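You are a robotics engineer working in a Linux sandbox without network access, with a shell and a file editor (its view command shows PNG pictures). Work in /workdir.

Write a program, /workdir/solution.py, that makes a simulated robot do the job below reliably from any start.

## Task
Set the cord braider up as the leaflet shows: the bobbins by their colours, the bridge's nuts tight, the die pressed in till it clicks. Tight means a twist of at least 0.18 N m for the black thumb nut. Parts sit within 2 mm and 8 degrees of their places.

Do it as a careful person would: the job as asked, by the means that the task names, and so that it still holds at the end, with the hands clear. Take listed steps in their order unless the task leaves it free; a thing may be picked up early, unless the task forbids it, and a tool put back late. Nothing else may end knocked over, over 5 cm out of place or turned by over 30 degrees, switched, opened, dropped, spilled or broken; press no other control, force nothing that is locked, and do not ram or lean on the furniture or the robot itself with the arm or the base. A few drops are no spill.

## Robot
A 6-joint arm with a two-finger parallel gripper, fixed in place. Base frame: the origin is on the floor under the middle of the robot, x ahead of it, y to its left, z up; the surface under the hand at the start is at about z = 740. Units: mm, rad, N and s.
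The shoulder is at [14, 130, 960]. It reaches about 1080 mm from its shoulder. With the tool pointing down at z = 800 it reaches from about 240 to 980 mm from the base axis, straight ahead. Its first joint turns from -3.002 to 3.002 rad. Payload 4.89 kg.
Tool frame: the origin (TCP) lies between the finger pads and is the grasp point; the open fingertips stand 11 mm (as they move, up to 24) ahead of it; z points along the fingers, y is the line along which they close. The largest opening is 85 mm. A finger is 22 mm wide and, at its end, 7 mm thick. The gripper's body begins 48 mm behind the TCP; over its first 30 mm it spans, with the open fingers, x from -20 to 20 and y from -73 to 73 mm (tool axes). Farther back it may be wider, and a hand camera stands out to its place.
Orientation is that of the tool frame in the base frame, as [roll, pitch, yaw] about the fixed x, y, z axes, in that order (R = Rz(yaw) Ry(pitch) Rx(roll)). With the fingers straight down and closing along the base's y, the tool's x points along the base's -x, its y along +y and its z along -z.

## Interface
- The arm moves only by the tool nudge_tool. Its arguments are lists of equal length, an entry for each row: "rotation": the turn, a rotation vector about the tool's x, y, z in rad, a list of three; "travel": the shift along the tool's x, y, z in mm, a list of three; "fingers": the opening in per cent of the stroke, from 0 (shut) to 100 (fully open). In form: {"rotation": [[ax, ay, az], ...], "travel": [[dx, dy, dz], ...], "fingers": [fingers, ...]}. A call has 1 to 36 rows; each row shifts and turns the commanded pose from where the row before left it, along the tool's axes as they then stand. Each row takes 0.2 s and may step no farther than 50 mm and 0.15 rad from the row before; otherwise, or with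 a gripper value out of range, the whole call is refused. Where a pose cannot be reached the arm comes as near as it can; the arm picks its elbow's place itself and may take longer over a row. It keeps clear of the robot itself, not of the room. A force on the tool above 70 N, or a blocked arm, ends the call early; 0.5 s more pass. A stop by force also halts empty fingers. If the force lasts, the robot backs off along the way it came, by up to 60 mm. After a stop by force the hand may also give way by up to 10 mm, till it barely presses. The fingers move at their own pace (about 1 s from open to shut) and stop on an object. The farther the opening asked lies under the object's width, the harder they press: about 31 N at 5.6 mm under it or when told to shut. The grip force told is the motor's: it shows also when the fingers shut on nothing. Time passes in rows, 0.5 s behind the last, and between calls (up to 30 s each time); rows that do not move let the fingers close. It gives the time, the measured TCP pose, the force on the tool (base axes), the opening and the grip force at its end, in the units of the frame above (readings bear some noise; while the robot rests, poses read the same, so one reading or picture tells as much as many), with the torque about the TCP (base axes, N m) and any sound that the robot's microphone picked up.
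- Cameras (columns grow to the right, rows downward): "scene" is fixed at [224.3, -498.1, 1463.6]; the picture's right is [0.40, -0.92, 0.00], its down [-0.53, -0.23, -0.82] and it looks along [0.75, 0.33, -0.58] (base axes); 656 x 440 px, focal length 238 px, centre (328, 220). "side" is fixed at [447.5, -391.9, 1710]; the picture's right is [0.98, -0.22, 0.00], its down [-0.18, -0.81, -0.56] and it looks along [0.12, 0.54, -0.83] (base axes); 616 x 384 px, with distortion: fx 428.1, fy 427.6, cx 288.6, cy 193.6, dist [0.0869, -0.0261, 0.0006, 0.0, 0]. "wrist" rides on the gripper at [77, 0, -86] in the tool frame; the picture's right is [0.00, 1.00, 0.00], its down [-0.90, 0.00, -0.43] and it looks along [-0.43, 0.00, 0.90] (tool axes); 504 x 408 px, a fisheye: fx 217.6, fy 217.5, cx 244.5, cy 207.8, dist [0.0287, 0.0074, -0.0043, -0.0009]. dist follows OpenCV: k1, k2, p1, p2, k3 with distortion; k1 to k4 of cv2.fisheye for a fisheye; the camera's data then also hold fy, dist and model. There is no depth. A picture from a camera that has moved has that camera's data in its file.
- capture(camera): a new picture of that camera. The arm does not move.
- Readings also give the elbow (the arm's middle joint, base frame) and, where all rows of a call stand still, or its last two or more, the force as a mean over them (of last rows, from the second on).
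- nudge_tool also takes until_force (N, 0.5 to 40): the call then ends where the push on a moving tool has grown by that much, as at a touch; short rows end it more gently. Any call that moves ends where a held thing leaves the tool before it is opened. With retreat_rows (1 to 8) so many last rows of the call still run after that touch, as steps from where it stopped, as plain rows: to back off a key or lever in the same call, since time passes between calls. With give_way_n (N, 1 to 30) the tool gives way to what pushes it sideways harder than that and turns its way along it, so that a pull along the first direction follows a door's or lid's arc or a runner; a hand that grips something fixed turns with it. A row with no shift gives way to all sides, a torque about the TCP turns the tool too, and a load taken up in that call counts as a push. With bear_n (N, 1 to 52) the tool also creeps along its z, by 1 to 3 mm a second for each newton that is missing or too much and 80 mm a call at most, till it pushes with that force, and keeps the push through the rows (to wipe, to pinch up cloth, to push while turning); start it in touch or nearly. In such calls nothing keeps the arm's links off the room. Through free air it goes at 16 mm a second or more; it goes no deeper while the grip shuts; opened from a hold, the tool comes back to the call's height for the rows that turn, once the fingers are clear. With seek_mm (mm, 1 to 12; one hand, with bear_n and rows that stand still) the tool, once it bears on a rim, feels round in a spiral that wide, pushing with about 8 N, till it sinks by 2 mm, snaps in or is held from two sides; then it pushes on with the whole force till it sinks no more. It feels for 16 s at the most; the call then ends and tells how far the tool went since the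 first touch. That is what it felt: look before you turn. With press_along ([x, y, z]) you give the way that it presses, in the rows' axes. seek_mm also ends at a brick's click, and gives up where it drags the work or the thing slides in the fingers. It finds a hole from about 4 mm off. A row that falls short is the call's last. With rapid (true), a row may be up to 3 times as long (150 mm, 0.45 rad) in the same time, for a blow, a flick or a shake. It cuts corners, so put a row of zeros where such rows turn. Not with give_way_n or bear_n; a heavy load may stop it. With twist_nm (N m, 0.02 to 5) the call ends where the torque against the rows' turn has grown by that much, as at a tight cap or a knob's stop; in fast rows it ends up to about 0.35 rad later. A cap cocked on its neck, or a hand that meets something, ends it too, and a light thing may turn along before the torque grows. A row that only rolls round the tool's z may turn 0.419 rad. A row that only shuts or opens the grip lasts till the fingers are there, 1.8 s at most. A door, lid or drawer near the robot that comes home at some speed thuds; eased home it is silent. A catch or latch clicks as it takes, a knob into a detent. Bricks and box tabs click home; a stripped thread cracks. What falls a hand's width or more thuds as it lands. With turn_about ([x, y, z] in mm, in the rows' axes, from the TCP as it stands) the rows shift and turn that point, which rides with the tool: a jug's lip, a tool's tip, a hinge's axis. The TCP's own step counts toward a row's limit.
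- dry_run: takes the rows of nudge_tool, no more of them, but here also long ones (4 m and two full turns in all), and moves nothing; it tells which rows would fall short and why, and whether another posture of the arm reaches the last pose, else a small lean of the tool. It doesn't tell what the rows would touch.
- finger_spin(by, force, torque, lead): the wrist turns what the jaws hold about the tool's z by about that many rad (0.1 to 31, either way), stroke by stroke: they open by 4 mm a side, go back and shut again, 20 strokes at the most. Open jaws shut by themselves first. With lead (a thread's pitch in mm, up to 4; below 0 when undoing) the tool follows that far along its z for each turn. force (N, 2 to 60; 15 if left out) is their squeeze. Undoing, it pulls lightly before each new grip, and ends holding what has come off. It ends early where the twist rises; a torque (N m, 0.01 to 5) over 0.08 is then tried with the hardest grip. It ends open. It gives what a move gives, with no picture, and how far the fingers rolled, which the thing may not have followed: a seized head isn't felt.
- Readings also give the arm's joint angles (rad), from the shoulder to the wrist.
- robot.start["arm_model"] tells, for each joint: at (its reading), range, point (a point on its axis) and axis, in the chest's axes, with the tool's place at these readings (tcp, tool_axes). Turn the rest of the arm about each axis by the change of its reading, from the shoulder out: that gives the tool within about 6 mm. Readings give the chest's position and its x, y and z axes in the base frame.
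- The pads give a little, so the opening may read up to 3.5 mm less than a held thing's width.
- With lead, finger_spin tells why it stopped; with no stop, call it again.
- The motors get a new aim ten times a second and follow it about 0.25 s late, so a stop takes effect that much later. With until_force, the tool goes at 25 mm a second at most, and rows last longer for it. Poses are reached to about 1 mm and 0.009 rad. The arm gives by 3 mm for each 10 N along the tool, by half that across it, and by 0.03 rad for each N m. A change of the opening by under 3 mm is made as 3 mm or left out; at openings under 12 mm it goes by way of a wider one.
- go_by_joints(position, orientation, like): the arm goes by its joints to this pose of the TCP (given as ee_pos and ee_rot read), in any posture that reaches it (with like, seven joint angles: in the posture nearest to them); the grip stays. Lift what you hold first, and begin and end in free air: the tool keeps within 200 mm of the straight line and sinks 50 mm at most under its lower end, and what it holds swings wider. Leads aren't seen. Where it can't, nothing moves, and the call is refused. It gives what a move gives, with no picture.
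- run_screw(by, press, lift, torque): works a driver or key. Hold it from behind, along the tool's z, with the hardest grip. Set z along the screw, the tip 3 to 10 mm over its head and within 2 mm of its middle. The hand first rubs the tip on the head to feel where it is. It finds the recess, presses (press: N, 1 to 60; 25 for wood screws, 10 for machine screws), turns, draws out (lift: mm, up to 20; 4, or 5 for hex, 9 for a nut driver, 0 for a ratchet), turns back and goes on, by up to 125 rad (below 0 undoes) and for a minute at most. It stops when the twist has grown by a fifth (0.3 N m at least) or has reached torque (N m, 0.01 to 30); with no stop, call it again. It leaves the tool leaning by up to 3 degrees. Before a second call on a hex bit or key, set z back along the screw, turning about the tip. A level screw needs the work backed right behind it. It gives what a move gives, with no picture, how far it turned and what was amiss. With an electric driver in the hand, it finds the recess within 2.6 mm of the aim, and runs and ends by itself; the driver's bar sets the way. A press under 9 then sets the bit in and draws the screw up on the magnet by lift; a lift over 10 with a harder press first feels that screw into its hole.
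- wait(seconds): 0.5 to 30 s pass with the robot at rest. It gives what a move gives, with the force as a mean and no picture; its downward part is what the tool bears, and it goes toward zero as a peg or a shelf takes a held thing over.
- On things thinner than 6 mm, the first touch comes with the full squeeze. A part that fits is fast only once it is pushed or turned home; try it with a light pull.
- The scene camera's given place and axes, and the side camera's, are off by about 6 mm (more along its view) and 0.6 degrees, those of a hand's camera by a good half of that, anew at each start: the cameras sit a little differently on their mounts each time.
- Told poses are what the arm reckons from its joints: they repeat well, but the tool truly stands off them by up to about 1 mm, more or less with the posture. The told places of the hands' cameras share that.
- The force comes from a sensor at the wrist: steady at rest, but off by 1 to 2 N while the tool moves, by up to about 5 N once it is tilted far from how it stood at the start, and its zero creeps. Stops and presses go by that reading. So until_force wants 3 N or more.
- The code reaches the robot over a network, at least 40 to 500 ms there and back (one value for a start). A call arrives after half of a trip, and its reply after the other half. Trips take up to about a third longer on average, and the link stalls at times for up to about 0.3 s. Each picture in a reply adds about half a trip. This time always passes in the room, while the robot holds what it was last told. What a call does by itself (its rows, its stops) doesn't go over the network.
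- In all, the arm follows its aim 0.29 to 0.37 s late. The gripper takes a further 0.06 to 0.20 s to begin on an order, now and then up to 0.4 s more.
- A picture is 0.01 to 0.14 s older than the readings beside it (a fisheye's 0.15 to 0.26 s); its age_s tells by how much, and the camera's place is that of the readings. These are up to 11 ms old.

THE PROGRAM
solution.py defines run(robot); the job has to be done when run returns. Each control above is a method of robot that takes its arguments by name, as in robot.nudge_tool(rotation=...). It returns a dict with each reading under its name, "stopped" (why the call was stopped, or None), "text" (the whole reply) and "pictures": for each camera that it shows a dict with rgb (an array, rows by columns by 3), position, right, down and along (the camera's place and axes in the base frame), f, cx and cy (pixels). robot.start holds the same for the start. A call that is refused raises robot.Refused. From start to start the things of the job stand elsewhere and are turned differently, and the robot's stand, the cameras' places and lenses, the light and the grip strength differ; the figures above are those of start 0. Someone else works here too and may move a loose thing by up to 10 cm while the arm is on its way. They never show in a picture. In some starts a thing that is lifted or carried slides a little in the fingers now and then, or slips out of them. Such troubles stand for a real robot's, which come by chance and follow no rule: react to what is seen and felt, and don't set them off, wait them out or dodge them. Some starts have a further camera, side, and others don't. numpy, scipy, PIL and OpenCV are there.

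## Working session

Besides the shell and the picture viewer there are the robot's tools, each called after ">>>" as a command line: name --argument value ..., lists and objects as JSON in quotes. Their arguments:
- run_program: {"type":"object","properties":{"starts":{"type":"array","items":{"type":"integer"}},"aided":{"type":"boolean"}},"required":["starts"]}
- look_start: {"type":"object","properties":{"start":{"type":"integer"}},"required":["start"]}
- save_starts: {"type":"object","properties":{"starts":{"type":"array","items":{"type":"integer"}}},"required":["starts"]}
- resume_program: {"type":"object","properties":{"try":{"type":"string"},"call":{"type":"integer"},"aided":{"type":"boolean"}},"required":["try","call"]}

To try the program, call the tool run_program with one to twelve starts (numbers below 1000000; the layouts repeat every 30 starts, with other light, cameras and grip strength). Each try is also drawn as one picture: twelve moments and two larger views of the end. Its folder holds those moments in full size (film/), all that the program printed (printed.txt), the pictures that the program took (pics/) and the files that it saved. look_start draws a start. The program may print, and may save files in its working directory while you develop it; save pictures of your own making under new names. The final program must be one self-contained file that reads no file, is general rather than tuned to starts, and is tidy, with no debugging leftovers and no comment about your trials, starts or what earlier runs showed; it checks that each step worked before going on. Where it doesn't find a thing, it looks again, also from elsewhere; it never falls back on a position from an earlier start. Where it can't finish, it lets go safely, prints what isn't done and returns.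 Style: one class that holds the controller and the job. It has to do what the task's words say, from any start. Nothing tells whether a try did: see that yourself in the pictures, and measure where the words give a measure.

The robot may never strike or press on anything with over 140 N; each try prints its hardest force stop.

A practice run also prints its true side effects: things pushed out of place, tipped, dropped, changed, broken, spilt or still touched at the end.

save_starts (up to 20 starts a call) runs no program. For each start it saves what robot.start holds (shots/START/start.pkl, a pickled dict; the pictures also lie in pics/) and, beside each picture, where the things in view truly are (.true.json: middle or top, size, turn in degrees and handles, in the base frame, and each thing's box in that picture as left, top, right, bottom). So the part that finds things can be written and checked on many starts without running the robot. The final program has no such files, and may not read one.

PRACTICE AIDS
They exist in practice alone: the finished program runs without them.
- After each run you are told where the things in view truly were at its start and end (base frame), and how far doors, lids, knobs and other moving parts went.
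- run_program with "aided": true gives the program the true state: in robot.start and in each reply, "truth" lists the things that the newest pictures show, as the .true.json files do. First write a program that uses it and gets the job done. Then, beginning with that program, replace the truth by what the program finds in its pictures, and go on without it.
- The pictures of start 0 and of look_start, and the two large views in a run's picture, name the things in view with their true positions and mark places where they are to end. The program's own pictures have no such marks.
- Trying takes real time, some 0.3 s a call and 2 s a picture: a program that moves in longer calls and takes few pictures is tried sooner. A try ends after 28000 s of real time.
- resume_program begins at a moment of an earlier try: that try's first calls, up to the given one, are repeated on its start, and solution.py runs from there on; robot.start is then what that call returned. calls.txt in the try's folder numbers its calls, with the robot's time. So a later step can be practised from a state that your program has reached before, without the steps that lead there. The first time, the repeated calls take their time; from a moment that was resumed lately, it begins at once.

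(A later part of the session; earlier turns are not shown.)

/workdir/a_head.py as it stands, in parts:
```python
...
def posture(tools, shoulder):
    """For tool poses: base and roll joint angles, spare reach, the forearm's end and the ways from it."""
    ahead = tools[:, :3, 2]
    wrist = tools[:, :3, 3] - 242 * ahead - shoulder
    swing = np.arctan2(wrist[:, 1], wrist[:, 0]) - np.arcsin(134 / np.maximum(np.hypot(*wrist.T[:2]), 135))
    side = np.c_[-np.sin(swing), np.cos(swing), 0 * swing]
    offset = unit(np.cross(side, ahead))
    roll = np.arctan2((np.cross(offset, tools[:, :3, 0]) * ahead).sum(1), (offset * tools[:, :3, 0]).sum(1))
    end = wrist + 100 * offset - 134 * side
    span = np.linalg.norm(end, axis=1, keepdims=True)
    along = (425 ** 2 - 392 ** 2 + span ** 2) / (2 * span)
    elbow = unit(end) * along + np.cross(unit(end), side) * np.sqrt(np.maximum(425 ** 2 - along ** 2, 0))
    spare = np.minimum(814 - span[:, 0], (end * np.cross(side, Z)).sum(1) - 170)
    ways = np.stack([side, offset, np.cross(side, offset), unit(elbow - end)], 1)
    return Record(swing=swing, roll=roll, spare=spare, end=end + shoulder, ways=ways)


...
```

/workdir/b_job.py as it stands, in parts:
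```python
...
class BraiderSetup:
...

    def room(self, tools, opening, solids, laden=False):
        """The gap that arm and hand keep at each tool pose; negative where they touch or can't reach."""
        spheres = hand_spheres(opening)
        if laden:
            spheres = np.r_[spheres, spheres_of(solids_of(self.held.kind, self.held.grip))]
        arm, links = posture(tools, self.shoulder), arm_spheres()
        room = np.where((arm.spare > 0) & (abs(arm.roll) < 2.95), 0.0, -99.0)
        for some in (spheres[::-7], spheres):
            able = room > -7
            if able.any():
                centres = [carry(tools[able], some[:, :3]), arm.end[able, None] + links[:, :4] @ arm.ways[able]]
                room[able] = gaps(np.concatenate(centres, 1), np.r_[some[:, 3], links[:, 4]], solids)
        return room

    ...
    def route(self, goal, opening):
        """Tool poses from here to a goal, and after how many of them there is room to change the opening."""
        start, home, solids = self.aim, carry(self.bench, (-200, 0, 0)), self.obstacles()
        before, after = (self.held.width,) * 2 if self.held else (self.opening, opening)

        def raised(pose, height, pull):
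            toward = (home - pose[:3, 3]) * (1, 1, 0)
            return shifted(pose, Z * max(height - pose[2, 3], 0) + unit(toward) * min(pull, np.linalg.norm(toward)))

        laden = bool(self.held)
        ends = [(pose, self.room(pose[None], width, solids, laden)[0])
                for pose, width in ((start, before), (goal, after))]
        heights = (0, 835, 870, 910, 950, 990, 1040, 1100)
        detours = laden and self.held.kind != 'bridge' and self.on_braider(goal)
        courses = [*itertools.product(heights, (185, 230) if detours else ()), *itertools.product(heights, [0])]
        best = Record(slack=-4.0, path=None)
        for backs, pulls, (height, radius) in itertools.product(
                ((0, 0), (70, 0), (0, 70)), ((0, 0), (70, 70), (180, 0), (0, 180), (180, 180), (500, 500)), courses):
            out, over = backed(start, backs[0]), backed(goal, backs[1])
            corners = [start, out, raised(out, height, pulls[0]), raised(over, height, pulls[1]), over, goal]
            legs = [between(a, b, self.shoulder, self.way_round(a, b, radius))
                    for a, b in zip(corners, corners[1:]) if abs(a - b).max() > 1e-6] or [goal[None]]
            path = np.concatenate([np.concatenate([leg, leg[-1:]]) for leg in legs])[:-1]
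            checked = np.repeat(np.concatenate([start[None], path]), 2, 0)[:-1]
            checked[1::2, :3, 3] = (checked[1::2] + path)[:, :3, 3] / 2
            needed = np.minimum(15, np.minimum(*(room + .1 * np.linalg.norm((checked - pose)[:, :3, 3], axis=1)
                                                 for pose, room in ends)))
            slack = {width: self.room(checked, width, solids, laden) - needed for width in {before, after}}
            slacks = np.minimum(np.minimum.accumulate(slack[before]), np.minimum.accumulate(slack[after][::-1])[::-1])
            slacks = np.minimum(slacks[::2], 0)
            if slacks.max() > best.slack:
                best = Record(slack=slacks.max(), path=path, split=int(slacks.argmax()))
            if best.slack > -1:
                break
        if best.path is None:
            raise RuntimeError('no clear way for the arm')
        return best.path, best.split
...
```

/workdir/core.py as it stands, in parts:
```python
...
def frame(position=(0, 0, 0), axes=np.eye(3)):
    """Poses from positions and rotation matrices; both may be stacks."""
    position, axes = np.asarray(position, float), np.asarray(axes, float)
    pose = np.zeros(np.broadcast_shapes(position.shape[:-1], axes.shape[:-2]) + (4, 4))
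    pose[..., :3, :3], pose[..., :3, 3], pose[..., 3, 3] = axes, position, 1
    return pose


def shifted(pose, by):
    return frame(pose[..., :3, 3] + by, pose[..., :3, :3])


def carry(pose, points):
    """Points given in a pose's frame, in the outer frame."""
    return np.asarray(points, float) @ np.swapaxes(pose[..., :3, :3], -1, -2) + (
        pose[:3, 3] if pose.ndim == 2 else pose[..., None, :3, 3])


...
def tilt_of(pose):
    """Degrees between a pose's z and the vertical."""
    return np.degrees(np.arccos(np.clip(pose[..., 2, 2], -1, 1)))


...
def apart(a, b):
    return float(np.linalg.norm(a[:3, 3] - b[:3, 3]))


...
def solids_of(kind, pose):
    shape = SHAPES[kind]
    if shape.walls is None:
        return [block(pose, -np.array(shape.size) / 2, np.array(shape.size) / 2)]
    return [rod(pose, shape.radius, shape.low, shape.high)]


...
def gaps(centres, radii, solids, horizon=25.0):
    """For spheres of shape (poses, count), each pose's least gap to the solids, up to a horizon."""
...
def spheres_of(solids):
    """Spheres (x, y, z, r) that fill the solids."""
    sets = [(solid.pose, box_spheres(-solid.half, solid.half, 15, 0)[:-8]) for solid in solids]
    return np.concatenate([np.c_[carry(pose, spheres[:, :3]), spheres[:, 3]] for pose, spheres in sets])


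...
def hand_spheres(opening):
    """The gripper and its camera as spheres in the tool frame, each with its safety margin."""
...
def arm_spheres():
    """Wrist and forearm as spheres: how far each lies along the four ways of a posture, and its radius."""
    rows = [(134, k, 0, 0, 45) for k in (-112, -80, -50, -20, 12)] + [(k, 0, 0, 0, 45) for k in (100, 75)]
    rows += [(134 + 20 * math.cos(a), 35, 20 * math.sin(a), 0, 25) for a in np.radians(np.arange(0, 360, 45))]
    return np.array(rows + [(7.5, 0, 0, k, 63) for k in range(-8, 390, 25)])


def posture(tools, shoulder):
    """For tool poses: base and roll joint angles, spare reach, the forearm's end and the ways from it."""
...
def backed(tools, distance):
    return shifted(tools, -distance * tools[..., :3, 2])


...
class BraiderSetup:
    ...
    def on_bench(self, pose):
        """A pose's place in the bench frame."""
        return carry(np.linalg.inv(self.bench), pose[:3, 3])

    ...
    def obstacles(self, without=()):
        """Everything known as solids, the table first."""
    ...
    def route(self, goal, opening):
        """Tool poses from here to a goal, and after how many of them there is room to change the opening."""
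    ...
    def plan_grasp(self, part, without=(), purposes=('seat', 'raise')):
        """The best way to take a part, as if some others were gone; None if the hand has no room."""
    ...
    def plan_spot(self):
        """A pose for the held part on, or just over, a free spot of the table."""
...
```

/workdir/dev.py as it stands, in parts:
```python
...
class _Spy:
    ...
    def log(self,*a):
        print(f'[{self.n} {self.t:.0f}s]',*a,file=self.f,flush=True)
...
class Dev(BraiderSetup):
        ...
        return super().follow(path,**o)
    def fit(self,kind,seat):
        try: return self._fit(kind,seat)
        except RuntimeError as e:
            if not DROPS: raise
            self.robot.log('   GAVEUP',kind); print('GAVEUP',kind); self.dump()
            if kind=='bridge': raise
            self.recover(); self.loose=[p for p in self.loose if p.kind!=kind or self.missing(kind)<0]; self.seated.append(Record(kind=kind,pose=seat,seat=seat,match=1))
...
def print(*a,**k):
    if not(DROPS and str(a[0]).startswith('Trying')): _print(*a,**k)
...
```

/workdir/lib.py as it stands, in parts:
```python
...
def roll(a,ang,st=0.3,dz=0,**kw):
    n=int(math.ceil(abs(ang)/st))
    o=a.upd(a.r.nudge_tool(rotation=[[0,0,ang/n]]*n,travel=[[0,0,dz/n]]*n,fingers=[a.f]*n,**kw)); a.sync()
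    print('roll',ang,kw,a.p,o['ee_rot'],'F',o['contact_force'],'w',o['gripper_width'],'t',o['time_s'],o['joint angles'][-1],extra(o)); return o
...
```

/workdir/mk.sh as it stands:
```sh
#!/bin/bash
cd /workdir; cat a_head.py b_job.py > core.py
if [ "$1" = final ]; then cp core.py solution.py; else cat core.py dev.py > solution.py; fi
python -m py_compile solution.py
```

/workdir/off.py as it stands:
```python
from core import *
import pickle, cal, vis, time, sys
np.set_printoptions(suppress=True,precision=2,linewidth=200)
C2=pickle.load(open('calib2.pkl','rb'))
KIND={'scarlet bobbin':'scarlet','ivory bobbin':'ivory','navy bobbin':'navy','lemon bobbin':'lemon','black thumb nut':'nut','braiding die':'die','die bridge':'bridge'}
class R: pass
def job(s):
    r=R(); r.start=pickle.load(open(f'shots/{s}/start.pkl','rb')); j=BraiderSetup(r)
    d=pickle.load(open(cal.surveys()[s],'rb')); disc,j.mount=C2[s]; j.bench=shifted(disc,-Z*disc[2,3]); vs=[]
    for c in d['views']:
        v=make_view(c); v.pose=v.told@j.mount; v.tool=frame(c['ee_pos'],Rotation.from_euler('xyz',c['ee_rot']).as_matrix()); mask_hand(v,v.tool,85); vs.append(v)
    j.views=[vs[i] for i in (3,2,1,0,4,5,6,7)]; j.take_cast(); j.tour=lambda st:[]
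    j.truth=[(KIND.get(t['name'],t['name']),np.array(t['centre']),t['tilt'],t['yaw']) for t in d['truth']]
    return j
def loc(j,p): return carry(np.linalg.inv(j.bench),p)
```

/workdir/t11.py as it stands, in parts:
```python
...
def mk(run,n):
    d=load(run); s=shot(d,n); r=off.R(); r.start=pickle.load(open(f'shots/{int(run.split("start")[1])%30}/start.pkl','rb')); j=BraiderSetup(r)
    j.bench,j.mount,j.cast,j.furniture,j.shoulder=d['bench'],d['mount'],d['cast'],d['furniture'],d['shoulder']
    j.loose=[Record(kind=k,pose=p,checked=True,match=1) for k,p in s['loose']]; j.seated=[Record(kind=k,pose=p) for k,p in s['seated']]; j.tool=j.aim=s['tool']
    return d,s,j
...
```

```bash
cd /workdir && cat > t34.py <<'E'
from t11 import *
import core
def detail(j,tool,width,laden):
    sol=j.obstacles(); sp=hand_spheres(width)
    if laden: sp=np.r_[sp,spheres_of(solids_of(j.held.kind,j.held.grip))]
    arm,links=posture(tool[None],j.shoulder),arm_spheres()
    c=np.r_[carry(tool,sp[:,:3]),(arm.end[:,None]+links[:,:4]@arm.ways)[0]]; r=np.r_[sp[:,3],links[:,4]]
    g=np.array([gaps(c[:,None],np.zeros(1),[q],300)-r for q in sol]); k,i=np.unravel_index(g.argmin(),g.shape)
    return f'gap {g.min():.1f} solid {k} at {j.on_bench(sol[k].pose).round()} sphere {sp[i].round() if i<len(sp) else ("arm",i-len(sp))} spare {arm.spare[0]:.0f} roll {arm.roll[0]:.2f}'
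if __name__=='__main__':
    d,s,j=mk('042_start148',53); j.held=Record(kind='scarlet',grip=s['held'][1],width=30,tilt=0)
    place=j.plan_spot(); goal=shifted(place,25*Z)@np.linalg.inv(j.held.grip); path,split=j.route(goal,41)
    for p in [j.aim,*path]: print(p[:3,3].round(),j.on_bench(p).round(),tilt_of(p).round(),detail(j,p,30,True))
    print()
    d,s,j=mk('042_start145',106); j.opening=41; j.seated.append(Record(kind='ivory',pose=j.bench@frame((68.4,-28.3,820))))
    part=min([p for p in j.loose if p.kind=='navy'],key=lambda p:apart(p.pose,j.tool)); g=j.plan_grasp(part); path,split=j.route(backed(g.tool,65),41)
    for p in [j.aim,*path]: print(p[:3,3].round(),j.on_bench(p).round(),tilt_of(p).round(),detail(j,p,41,False))
E
OMP_NUM_THREADS=1 python t34.py; sed -n 54,56p runs/042_start148/calls.txt | cut -c1-400; sed -n 107,109p runs/042_start145/calls.txt | cut -c1-400
```

```text
[976. 472. 858.] [159. 297. 858.] 150.0 gap 30.5 solid 1 at [-300.  637. 1250.] sphere [ -8.  60. -71.   9.] spare -1 roll -0.17
[949. 447. 856.] [131. 273. 856.] 150.0 gap 43.0 solid 31 at [ -3. 240. 744.] sphere [14. -0. 53. 15.] spare 36 roll -0.19
[921. 422. 855.] [103. 248. 855.] 150.0 gap 29.7 solid 39 at [ 97. 272. 753.] sphere [14. -0. 53. 15.] spare 72 roll -0.20
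[893. 398. 853.] [ 75. 223. 853.] 150.0 gap 28.1 solid 38 at [ 96. 208. 753.] sphere [14. -0. 53. 15.] spare 108 roll -0.22
[865. 373. 852.] [ 47. 199. 852.] 150.0 gap 16.2 solid 12 at [  0. 120. 898.] sphere [   0.    0. -115.   45.] spare 145 roll -0.24
[837. 349. 850.] [ 19. 174. 850.] 150.0 gap -5.8 solid 12 at [  0. 120. 898.] sphere [  8. -40. -80.   9.] spare 181 roll -0.26
[809. 324. 848.] [ -9. 150. 848.] 150.0 gap -13.5 solid 11 at [  0. 120. 815.] sphere [ -8. -32. -24.   9.] spare 217 roll -0.28
[781. 299. 847.] [-37. 125. 847.] 150.0 gap 0.6 solid 11 at [  0. 120. 815.] sphere [-11. -22.  23.   0.] spare 253 roll -0.31
[753. 275. 845.] [-65. 100. 845.] 150.0 gap 0.8 solid 5 at [  0.   0. 758.] sphere [14. -0. 53. 15.] spare 289 roll -0.34
[725. 250. 843.] [-93.  76. 843.] 150.0 gap -0.9 solid 5 at [  0.   0. 758.] sphere [14. -0. 53. 15.] spare 318 roll -0.37
[697. 226. 842.] [-121.   51.  842.] 150.0 gap -2.5 solid 5 at [  0.   0. 758.] sphere [14. -0. 53. 15.] spare 282 roll -0.41
[669. 201. 840.] [-148.   27.  840.] 150.0 gap 13.4 solid 5 at [  0.   0. 758.] sphere [14. -0. 53. 15.] spare 247 roll -0.45
[641. 176. 839.] [-176.    2.  839.] 150.0 gap 30.3 solid 0 at [   0. -300.  370.] sphere [14. -0. 53. 15.] spare 212 roll -0.50
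[613. 152. 837.] [-204.  -22.  837.] 150.0 gap 28.6 solid 0 at [   0. -300.  370.] sphere [14. -0. 53. 15.] spare 177 roll -0.55
[586. 127. 835.] [-232.  -47.  835.] 150.0 gap 27.0 solid 0 at [   0. -300.  370.] sphere [14. -0. 53. 15.] spare 143 roll -0.62

[591. 565. 877.] [100. -94. 877.] 120.0 gap 15.3 solid 44 at [250. -95. 852.] sphere [  96.  -15. -120.    3.] spare -0 roll -2.68
[575. 561. 876.] [ 86. -84. 876.] 123.0 gap 17.2 solid 54 at [ 28. -68. 820.] sphere [11. 28. 22.  0.] spare 23 roll -2.55
[559. 558. 875.] [ 72. -75. 875.] 126.0 gap 8.0 solid 54 at [ 28. -68. 820.] sphere [11. 20. 22.  0.] spare 46 roll -2.43
[542. 555. 874.] [ 58. -66. 874.] 130.0 gap 3.5 solid 28 at [ 28. -68. 816.] sphere [11. 20. 22.  0.] spare 69 roll -2.31
[526. 552. 873.] [ 44. -57. 873.] 133.0 gap -0.9 solid 56 at [ 68. -28. 820.] sphere [  8. -24.  19.   4.] spare 92 roll -2.18
[510. 549. 872.] [ 31. -47. 872.] 136.0 gap -0.1 solid 56 at [ 68. -28. 820.] sphere [  8. -30.  13.   4.] spare 114 roll -2.06
[493. 545. 871.] [ 17. -38. 871.] 139.0 gap 8.6 solid 56 at [ 68. -28. 820.] sphere [  0. -30.  13.   4.] spare 136 roll -1.94
[477. 542. 870.] [  3. -29. 870.] 142.0 gap 2.9 solid 8 at [  -0. -120.  898.] sphere [ 63.   0. -99.  18.] spare 157 roll -1.82
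[460. 539. 869.] [-11. -19. 869.] 145.0 gap -8.3 solid 8 at [  -0. -120.  898.] sphere [ 63.   0. -99.  18.] spare 178 roll -1.71
[444. 536. 868.] [-25. -10. 868.] 148.0 gap 7.9 solid 8 at [  -0. -120.  898.] sphere [ 63.   0. -99.  18.] spare 198 roll -1.59
[428. 533. 867.] [-39.  -1. 867.] 152.0 gap 6.3 solid 53 at [-68.  28. 820.] sphere [ 2. 24. 19.  4.] spare 218 roll -1.47
[411. 529. 866.] [-52.   8. 866.] 155.0 gap 2.7 solid 53 at [-68.  28. 820.] sphere [11. 20. 22.  0.] spare 237 roll -1.35
[395. 526. 865.] [-66.  18. 865.] 158.0 gap 5.2 solid 53 at [-68.  28. 820.] sphere [ -2. -24.  19.   4.] spare 255 roll -1.23
[379. 523. 864.] [-80.  27. 864.] 161.0 gap -10.1 solid 53 at [-68.  28. 820.] sphere [ -2. -24.  19.   4.] spare 273 roll -1.12
[362. 520. 863.] [-94.  36. 863.] 164.0 gap -11.4 solid 53 at [-68.  28. 820.] sphere [ -2. -24.  19.   4.] spare 289 roll -1.00
[346. 517. 862.] [-108.   46.  862.] 167.0 gap -4.3 solid 53 at [-68.  28. 820.] sphere [ -8. -30.  13.   4.] spare 305 roll -0.88
[330. 513. 861.] [-122.   55.  861.] 171.0 gap 11.1 solid 53 at [-68.  28. 820.] sphere [ -8. -30.   9.   4.] spare 301 roll -0.76
[313. 510. 860.] [-135.   64.  860.] 174.0 gap 27.1 solid 53 at [-68.  28. 820.] sphere [-11. -34.  16.   0.] spare 287 roll -0.64
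[297. 507. 860.] [-149.   74.  860.] 177.0 gap 41.7 solid 53 at [-68.  28. 820.] sphere [ -8. -46. -29.   9.] spare 275 roll -0.52
[281. 504. 859.] [-163.   83.  859.] 180.0 gap 40.6 solid 46 at [-163.   83.  768.] sphere [-11.  20.  22.   0.] spare 263 roll -0.40
54 86.0 s nudge_tool
55 87.2 s nudge_tool
56 88.2 s wait
107 184.5 s nudge_tool
108 187.0 s nudge_tool
109 188.8 s nudge_tool
```

```bash
cd /workdir && python - <<'E'
s=open('a_head.py').read()
s=s.replace('''    """For tool poses: base and roll joint angles, spare reach, the forearm's end and the ways from it."""
''','''    """For tool poses: base and roll joint angles, spare reach, the forearm's end and the ways from it.

    The ease is positive where both the reach and the roll are within the arm's limits.
    """
''')
s=s.replace('''    return Record(swing=swing, roll=roll, spare=spare, end=end + shoulder, ways=ways)''',
'''    return Record(swing=swing, roll=roll, spare=spare, ease=np.minimum(spare, 100 * (2.95 - abs(roll))),
                  end=end + shoulder, ways=ways)''')
open('a_head.py','w').write(s)
s=open('b_job.py').read()
s=s.replace('''    def room(self, tools, opening, solids, laden=False):
        """The gap that arm and hand keep at each tool pose; negative where they touch or can't reach."""''',
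'''    def room(self, tools, opening, solids, laden=False, leeway=0.0):
        """The gap that arm and hand keep at each tool pose; negative where they touch or can't reach."""''')
s=s.replace("room = np.where((arm.spare > 0) & (abs(arm.roll) < 2.95), 0.0, -99.0)","room = np.where(arm.ease + leeway > 0, 0.0, -99.0)")
s=s.replace('''        laden = bool(self.held)
        ends = [(pose, self.room(pose[None], width, solids, laden)[0])
                for pose, width in ((start, before), (goal, after))]
''','''        def needed_near(poses, end, gap):
            away = np.linalg.norm((poses - end)[:, :3, 3], axis=1)
            return np.minimum(np.minimum(gap + away / 2, max(gap, 0) + away / 10), 15)

        laden, leeway = bool(self.held), max(.5 - posture(np.array([start, goal]), self.shoulder).ease.min(), 0)
        ends = [(pose, self.room(pose[None], width, solids, laden, leeway)[0])
                for pose, width in ((start, before), (goal, after))]
''')
s=s.replace('''            needed = np.minimum(15, np.minimum(*(room + .1 * np.linalg.norm((checked - pose)[:, :3, 3], axis=1)
                                                 for pose, room in ends)))
            slack = {width: self.room(checked, width, solids, laden) - needed for width in {before, after}}
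''','''            needed = np.minimum(*(needed_near(checked, *end) for end in ends))
            slack = {width: self.room(checked, width, solids, laden, leeway) - needed for width in {before, after}}
''')
open('b_job.py','w').write(s)
s=open('dev.py').read()
s=s.replace('''    def fit(self,kind,seat):
''','''    def route(self,goal,opening):
        c=_time.process_time(); path,split=super().route(goal,opening); w=self.held.width if self.held else self.opening; w2=self.held.width if self.held else opening
        P=np.concatenate([self.aim[None],path]); sol=self.obstacles()
        g=np.r_[self.room(P[:split+1],w,sol,bool(self.held),999),self.room(P[split+1:],w2,sol,bool(self.held),999) if split<len(path) else []]; e=posture(P,self.shoulder).ease
        if g.min()<3 or e.min()<0 or _time.process_time()-c>3: self.robot.log('     ROUTE gaps',g.round().astype(int),'ease %.1f %.1f %.1f'%(e[0],e.min(),e[-1]),'cpu%.0f'%(_time.process_time()-c))
        return path,split
    def fit(self,kind,seat):
''',1)
open('dev.py','w').write(s)
E
./mk.sh; OMP_NUM_THREADS=1 python t34.py | cut -c1-130; cat t13.py
```

```text
[976. 472. 858.] [159. 297. 858.] 150.0 gap 30.5 solid 1 at [-300.  637. 1250.] sphere [ -8.  60. -71.   9.] spare -1 roll -0.17
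[963. 460. 891.] [145. 286. 891.] 150.0 gap 41.7 solid 1 at [-300.  637. 1250.] sphere [ -8.  60. -71.   9.] spare 13 roll -0.18
[950. 449. 924.] [132. 275. 924.] 150.0 gap 52.8 solid 1 at [-300.  637. 1250.] sphere [ -8.  60. -71.   9.] spare 26 roll -0.18
[936. 438. 957.] [118. 264. 957.] 150.0 gap 64.0 solid 1 at [-300.  637. 1250.] sphere [ -8.  60. -71.   9.] spare 37 roll -0.19
[923. 427. 990.] [105. 253. 990.] 150.0 gap 75.2 solid 1 at [-300.  637. 1250.] sphere [ -8.  60. -71.   9.] spare 46 roll -0.20
[923. 427. 990.] [105. 253. 990.] 150.0 gap 75.2 solid 1 at [-300.  637. 1250.] sphere [ -8.  60. -71.   9.] spare 46 roll -0.20
[892. 402. 990.] [ 74. 227. 990.] 150.0 gap 100.4 solid 1 at [-300.  637. 1250.] sphere [ -8.  60. -71.   9.] spare 84 roll -0.22
[862. 376. 990.] [ 44. 202. 990.] 150.0 gap 90.4 solid 12 at [  0. 120. 898.] sphere [14. -0. 53. 15.] spare 121 roll -0.24
[831. 351. 990.] [ 13. 177. 990.] 150.0 gap 55.4 solid 12 at [  0. 120. 898.] sphere [14. -0. 53. 15.] spare 159 roll -0.26
[801. 326. 990.] [-17. 152. 990.] 150.0 gap 28.6 solid 12 at [  0. 120. 898.] sphere [14. -0. 53. 15.] spare 196 roll -0.28
[770. 301. 990.] [-48. 126. 990.] 150.0 gap 27.6 solid 12 at [  0. 120. 898.] sphere [14. -0. 53. 15.] spare 232 roll -0.31
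[740. 275. 990.] [-78. 101. 990.] 150.0 gap 53.5 solid 12 at [  0. 120. 898.] sphere [14. -0. 53. 15.] spare 268 roll -0.34
[709. 250. 990.] [-109.   76.  990.] 150.0 gap 85.0 solid 55 at [-68.  28. 820.] sphere [14. -0. 53. 15.] spare 302 roll -0.37
[679. 225. 990.] [-139.   51.  990.] 150.0 gap 87.0 solid 55 at [-68.  28. 820.] sphere [14. -0. 53. 15.] spare 264 roll -0.41
[648. 200. 990.] [-170.   25.  990.] 150.0 gap 100.5 solid 55 at [-68.  28. 820.] sphere [14. -0. 53. 15.] spare 225 roll -0.45
[618. 174. 990.] [-200.   -0.  990.] 150.0 gap 123.4 solid 55 at [-68.  28. 820.] sphere [14. -0. 53. 15.] spare 187 roll -0.51
[618. 174. 990.] [-200.   -0.  990.] 150.0 gap 123.4 solid 55 at [-68.  28. 820.] sphere [14. -0. 53. 15.] spare 187 roll -0.51
[611. 165. 959.] [-206.   -9.  959.] 150.0 gap 113.2 solid 55 at [-68.  28. 820.] sphere [14. -0. 53. 15.] spare 178 roll -0.53
[605. 155. 928.] [-213.  -19.  928.] 150.0 gap 111.1 solid 55 at [-68.  28. 820.] sphere [14. -0. 53. 15.] spare 169 roll -0.55
[598. 146. 897.] [-219.  -28.  897.] 150.0 gap 88.9 solid 0 at [   0. -300.  370.] sphere [14. -0. 53. 15.] spare 160 roll -0.57
[592. 137. 866.] [-226.  -38.  866.] 150.0 gap 57.9 solid 0 at [   0. -300.  370.] sphere [14. -0. 53. 15.] spare 152 roll -0.59
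[586. 127. 835.] [-232.  -47.  835.] 150.0 gap 27.0 solid 0 at [   0. -300.  370.] sphere [14. -0. 53. 15.] spare 143 roll -0.62

[591. 565. 877.] [100. -94. 877.] 120.0 gap 15.3 solid 44 at [250. -95. 852.] sphere [  96.  -15. -120.    3.] spare -0 roll -2.68
[571. 554. 901.] [ 77. -87. 901.] 120.0 gap 33.8 solid 54 at [ 28. -68. 820.] sphere [11. 28. 22.  0.] spare 19 roll -2.68
[550. 543. 926.] [ 55. -80. 926.] 120.0 gap 22.6 solid 8 at [  -0. -120.  898.] sphere [  8.  46. -29.   9.] spare 37 roll -2.68
[529. 532. 950.] [ 33. -73. 950.] 120.0 gap 32.6 solid 8 at [  -0. -120.  898.] sphere [ 14.  28. -22.   9.] spare 54 roll -2.68
[529. 532. 950.] [ 33. -73. 950.] 120.0 gap 32.6 solid 8 at [  -0. -120.  898.] sphere [ 14.  28. -22.   9.] spare 54 roll -2.68
[518. 527. 950.] [ 21. -68. 950.] 123.0 gap 34.0 solid 8 at [  -0. -120.  898.] sphere [ 14.  28. -22.   9.] spare 73 roll -2.56
[506. 522. 950.] [  9. -63. 950.] 126.0 gap 39.4 solid 8 at [  -0. -120.  898.] sphere [ 14.  28. -22.   9.] spare 92 roll -2.44
[494. 517. 950.] [ -3. -58. 950.] 130.0 gap 48.1 solid 8 at [  -0. -120.  898.] sphere [ 14.  28. -22.   9.] spare 111 roll -2.32
[482. 512. 950.] [-14. -54. 950.] 133.0 gap 52.0 solid 8 at [  -0. -120.  898.] sphere [ 14. -28. -22.   9.] spare 129 roll -2.20
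[470. 508. 950.] [-26. -49. 950.] 136.0 gap 52.0 solid 8 at [  -0. -120.  898.] sphere [ 14. -28. -22.   9.] spare 147 roll -2.09
[459. 503. 950.] [-38. -44. 950.] 139.0 gap 54.8 solid 8 at [  -0. -120.  898.] sphere [ 14. -28. -22.   9.] spare 165 roll -1.97
[447. 498. 950.] [-50. -39. 950.] 142.0 gap 60.1 solid 8 at [  -0. -120.  898.] sphere [  8. -46. -29.   9.] spare 183 roll -1.86
[435. 493. 950.] [-62. -34. 950.] 145.0 gap 63.0 solid 8 at [  -0. -120.  898.] sphere [  8. -49. -36.   9.] spare 201 roll -1.74
[423. 488. 950.] [-73. -29. 950.] 148.0 gap 65.6 solid 24 at [-68. -28. 816.] sphere [ 11. -28.  22.   0.] spare 218 roll -1.63
[412. 483. 950.] [-85. -25. 950.] 152.0 gap 65.1 solid 24 at [-68. -28. 816.] sphere [ 11. -28.  22.   0.] spare 234 roll -1.52
[400. 478. 950.] [-97. -20. 950.] 155.0 gap 66.2 solid 24 at [-68. -28. 816.] sphere [ 11. -28.  22.   0.] spare 251 roll -1.41
[388. 473. 950.] [-109.  -15.  950.] 158.0 gap 69.8 solid 24 at [-68. -28. 816.] sphere [ 11. -28.  22.   0.] spare 267 roll -1.30
[376. 468. 950.] [-121.  -10.  950.] 161.0 gap 75.7 solid 24 at [-68. -28. 816.] sphere [ 11. -28.  22.   0.] spare 282 roll -1.19
[364. 463. 950.] [-133.   -5.  950.] 164.0 gap 81.3 solid 24 at [-68. -28. 816.] sphere [-11. -28.  22.   0.] spare 288 roll -1.08
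[353. 458. 950.] [-144.   -0.  950.] 167.0 gap 87.7 solid 24 at [-68. -28. 816.] sphere [-11. -28.  22.   0.] spare 272 roll -0.97
[341. 453. 950.] [-156.    4.  950.] 171.0 gap 94.0 solid 53 at [-68.  28. 820.] sphere [-11. -28.  22.   0.] spare 256 roll -0.86
[329. 448. 950.] [-168.    9.  950.] 174.0 gap 101.3 solid 53 at [-68.  28. 820.] sphere [-11. -28.  22.   0.] spare 241 roll -0.7
[317. 443. 950.] [-180.   14.  950.] 177.0 gap 109.6 solid 53 at [-68.  28. 820.] sphere [-11. -28.  22.   0.] spare 227 roll -0.6
[306. 438. 950.] [-192.   19.  950.] 180.0 gap 118.9 solid 53 at [-68.  28. 820.] sphere [-11. -28.  22.   0.] spare 214 roll -0.5
[306. 438. 950.] [-192.   19.  950.] 180.0 gap 118.9 solid 53 at [-68.  28. 820.] sphere [-11. -28.  22.   0.] spare 214 roll -0.5
[297. 460. 920.] [-182.   40.  920.] 180.0 gap 89.9 solid 53 at [-68.  28. 820.] sphere [-11. -28.  22.   0.] spare 230 roll -0.48
[289. 482. 889.] [-173.   61.  889.] 180.0 gap 67.8 solid 53 at [-68.  28. 820.] sphere [-11. -34.  16.   0.] spare 246 roll -0.44
[281. 504. 859.] [-163.   83.  859.] 180.0 gap 40.6 solid 46 at [-163.   83.  768.] sphere [-11.  20.  22.   0.] spare 263 roll -0
from off import *
import resource
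for s in map(int,sys.argv[1:]):
    j=job(s); j.furniture,j.loose=pickle.load(open(f'v/stock{s}.pkl','rb')); o=f'{s} '; t=time.time()
    for p in sorted(j.loose,key=lambda p:list(COUNTS).index(p.kind)):
        g=j.plan_grasp(p); ti=tilt_of(p.pose)
        if g is None:
            o+=f'NONE:{p.kind}{loc(j,p.pose[:3,3]).round().astype(int)}T{ti:.0f} alone:{j.plan_grasp(p,j.loose) is not None} '
        else:
            lean=180-tilt_of(g.tool); beta=np.degrees(np.arccos(np.clip(-g.tool[:3,2]@g.pose[:3,2],-1,1)))
            rm=j.work_room(g.tool[None],g.width,g.opening,j.obstacles([p]),g.lift)[0]; sp=posture(g.tool[None],j.shoulder).spare[0]
            if sp<20 or rm<1 or lean>50 or g.lift<50 or g.opening-g.width!=11: o+=f'{p.kind[:3]}T{ti:.0f}:l{lean:.0f}b{beta:.0f}w{g.width}+{g.opening-g.width}^{g.lift}>{g.tilt:.0f}r{rm:.1f}s{sp:.0f}{"" if g.seats else "!"} '
        j.loose=[q for q in j.loose if q is not p]
    print(o,f'{time.time()-t:.0f}s',resource.getrusage(0).ru_maxrss//1000,flush=True)
```

```bash
cd /workdir; cp a_head.py v/a_head_7.py; cp b_job.py v/b_job_7.py
```

```text
(no output)
```

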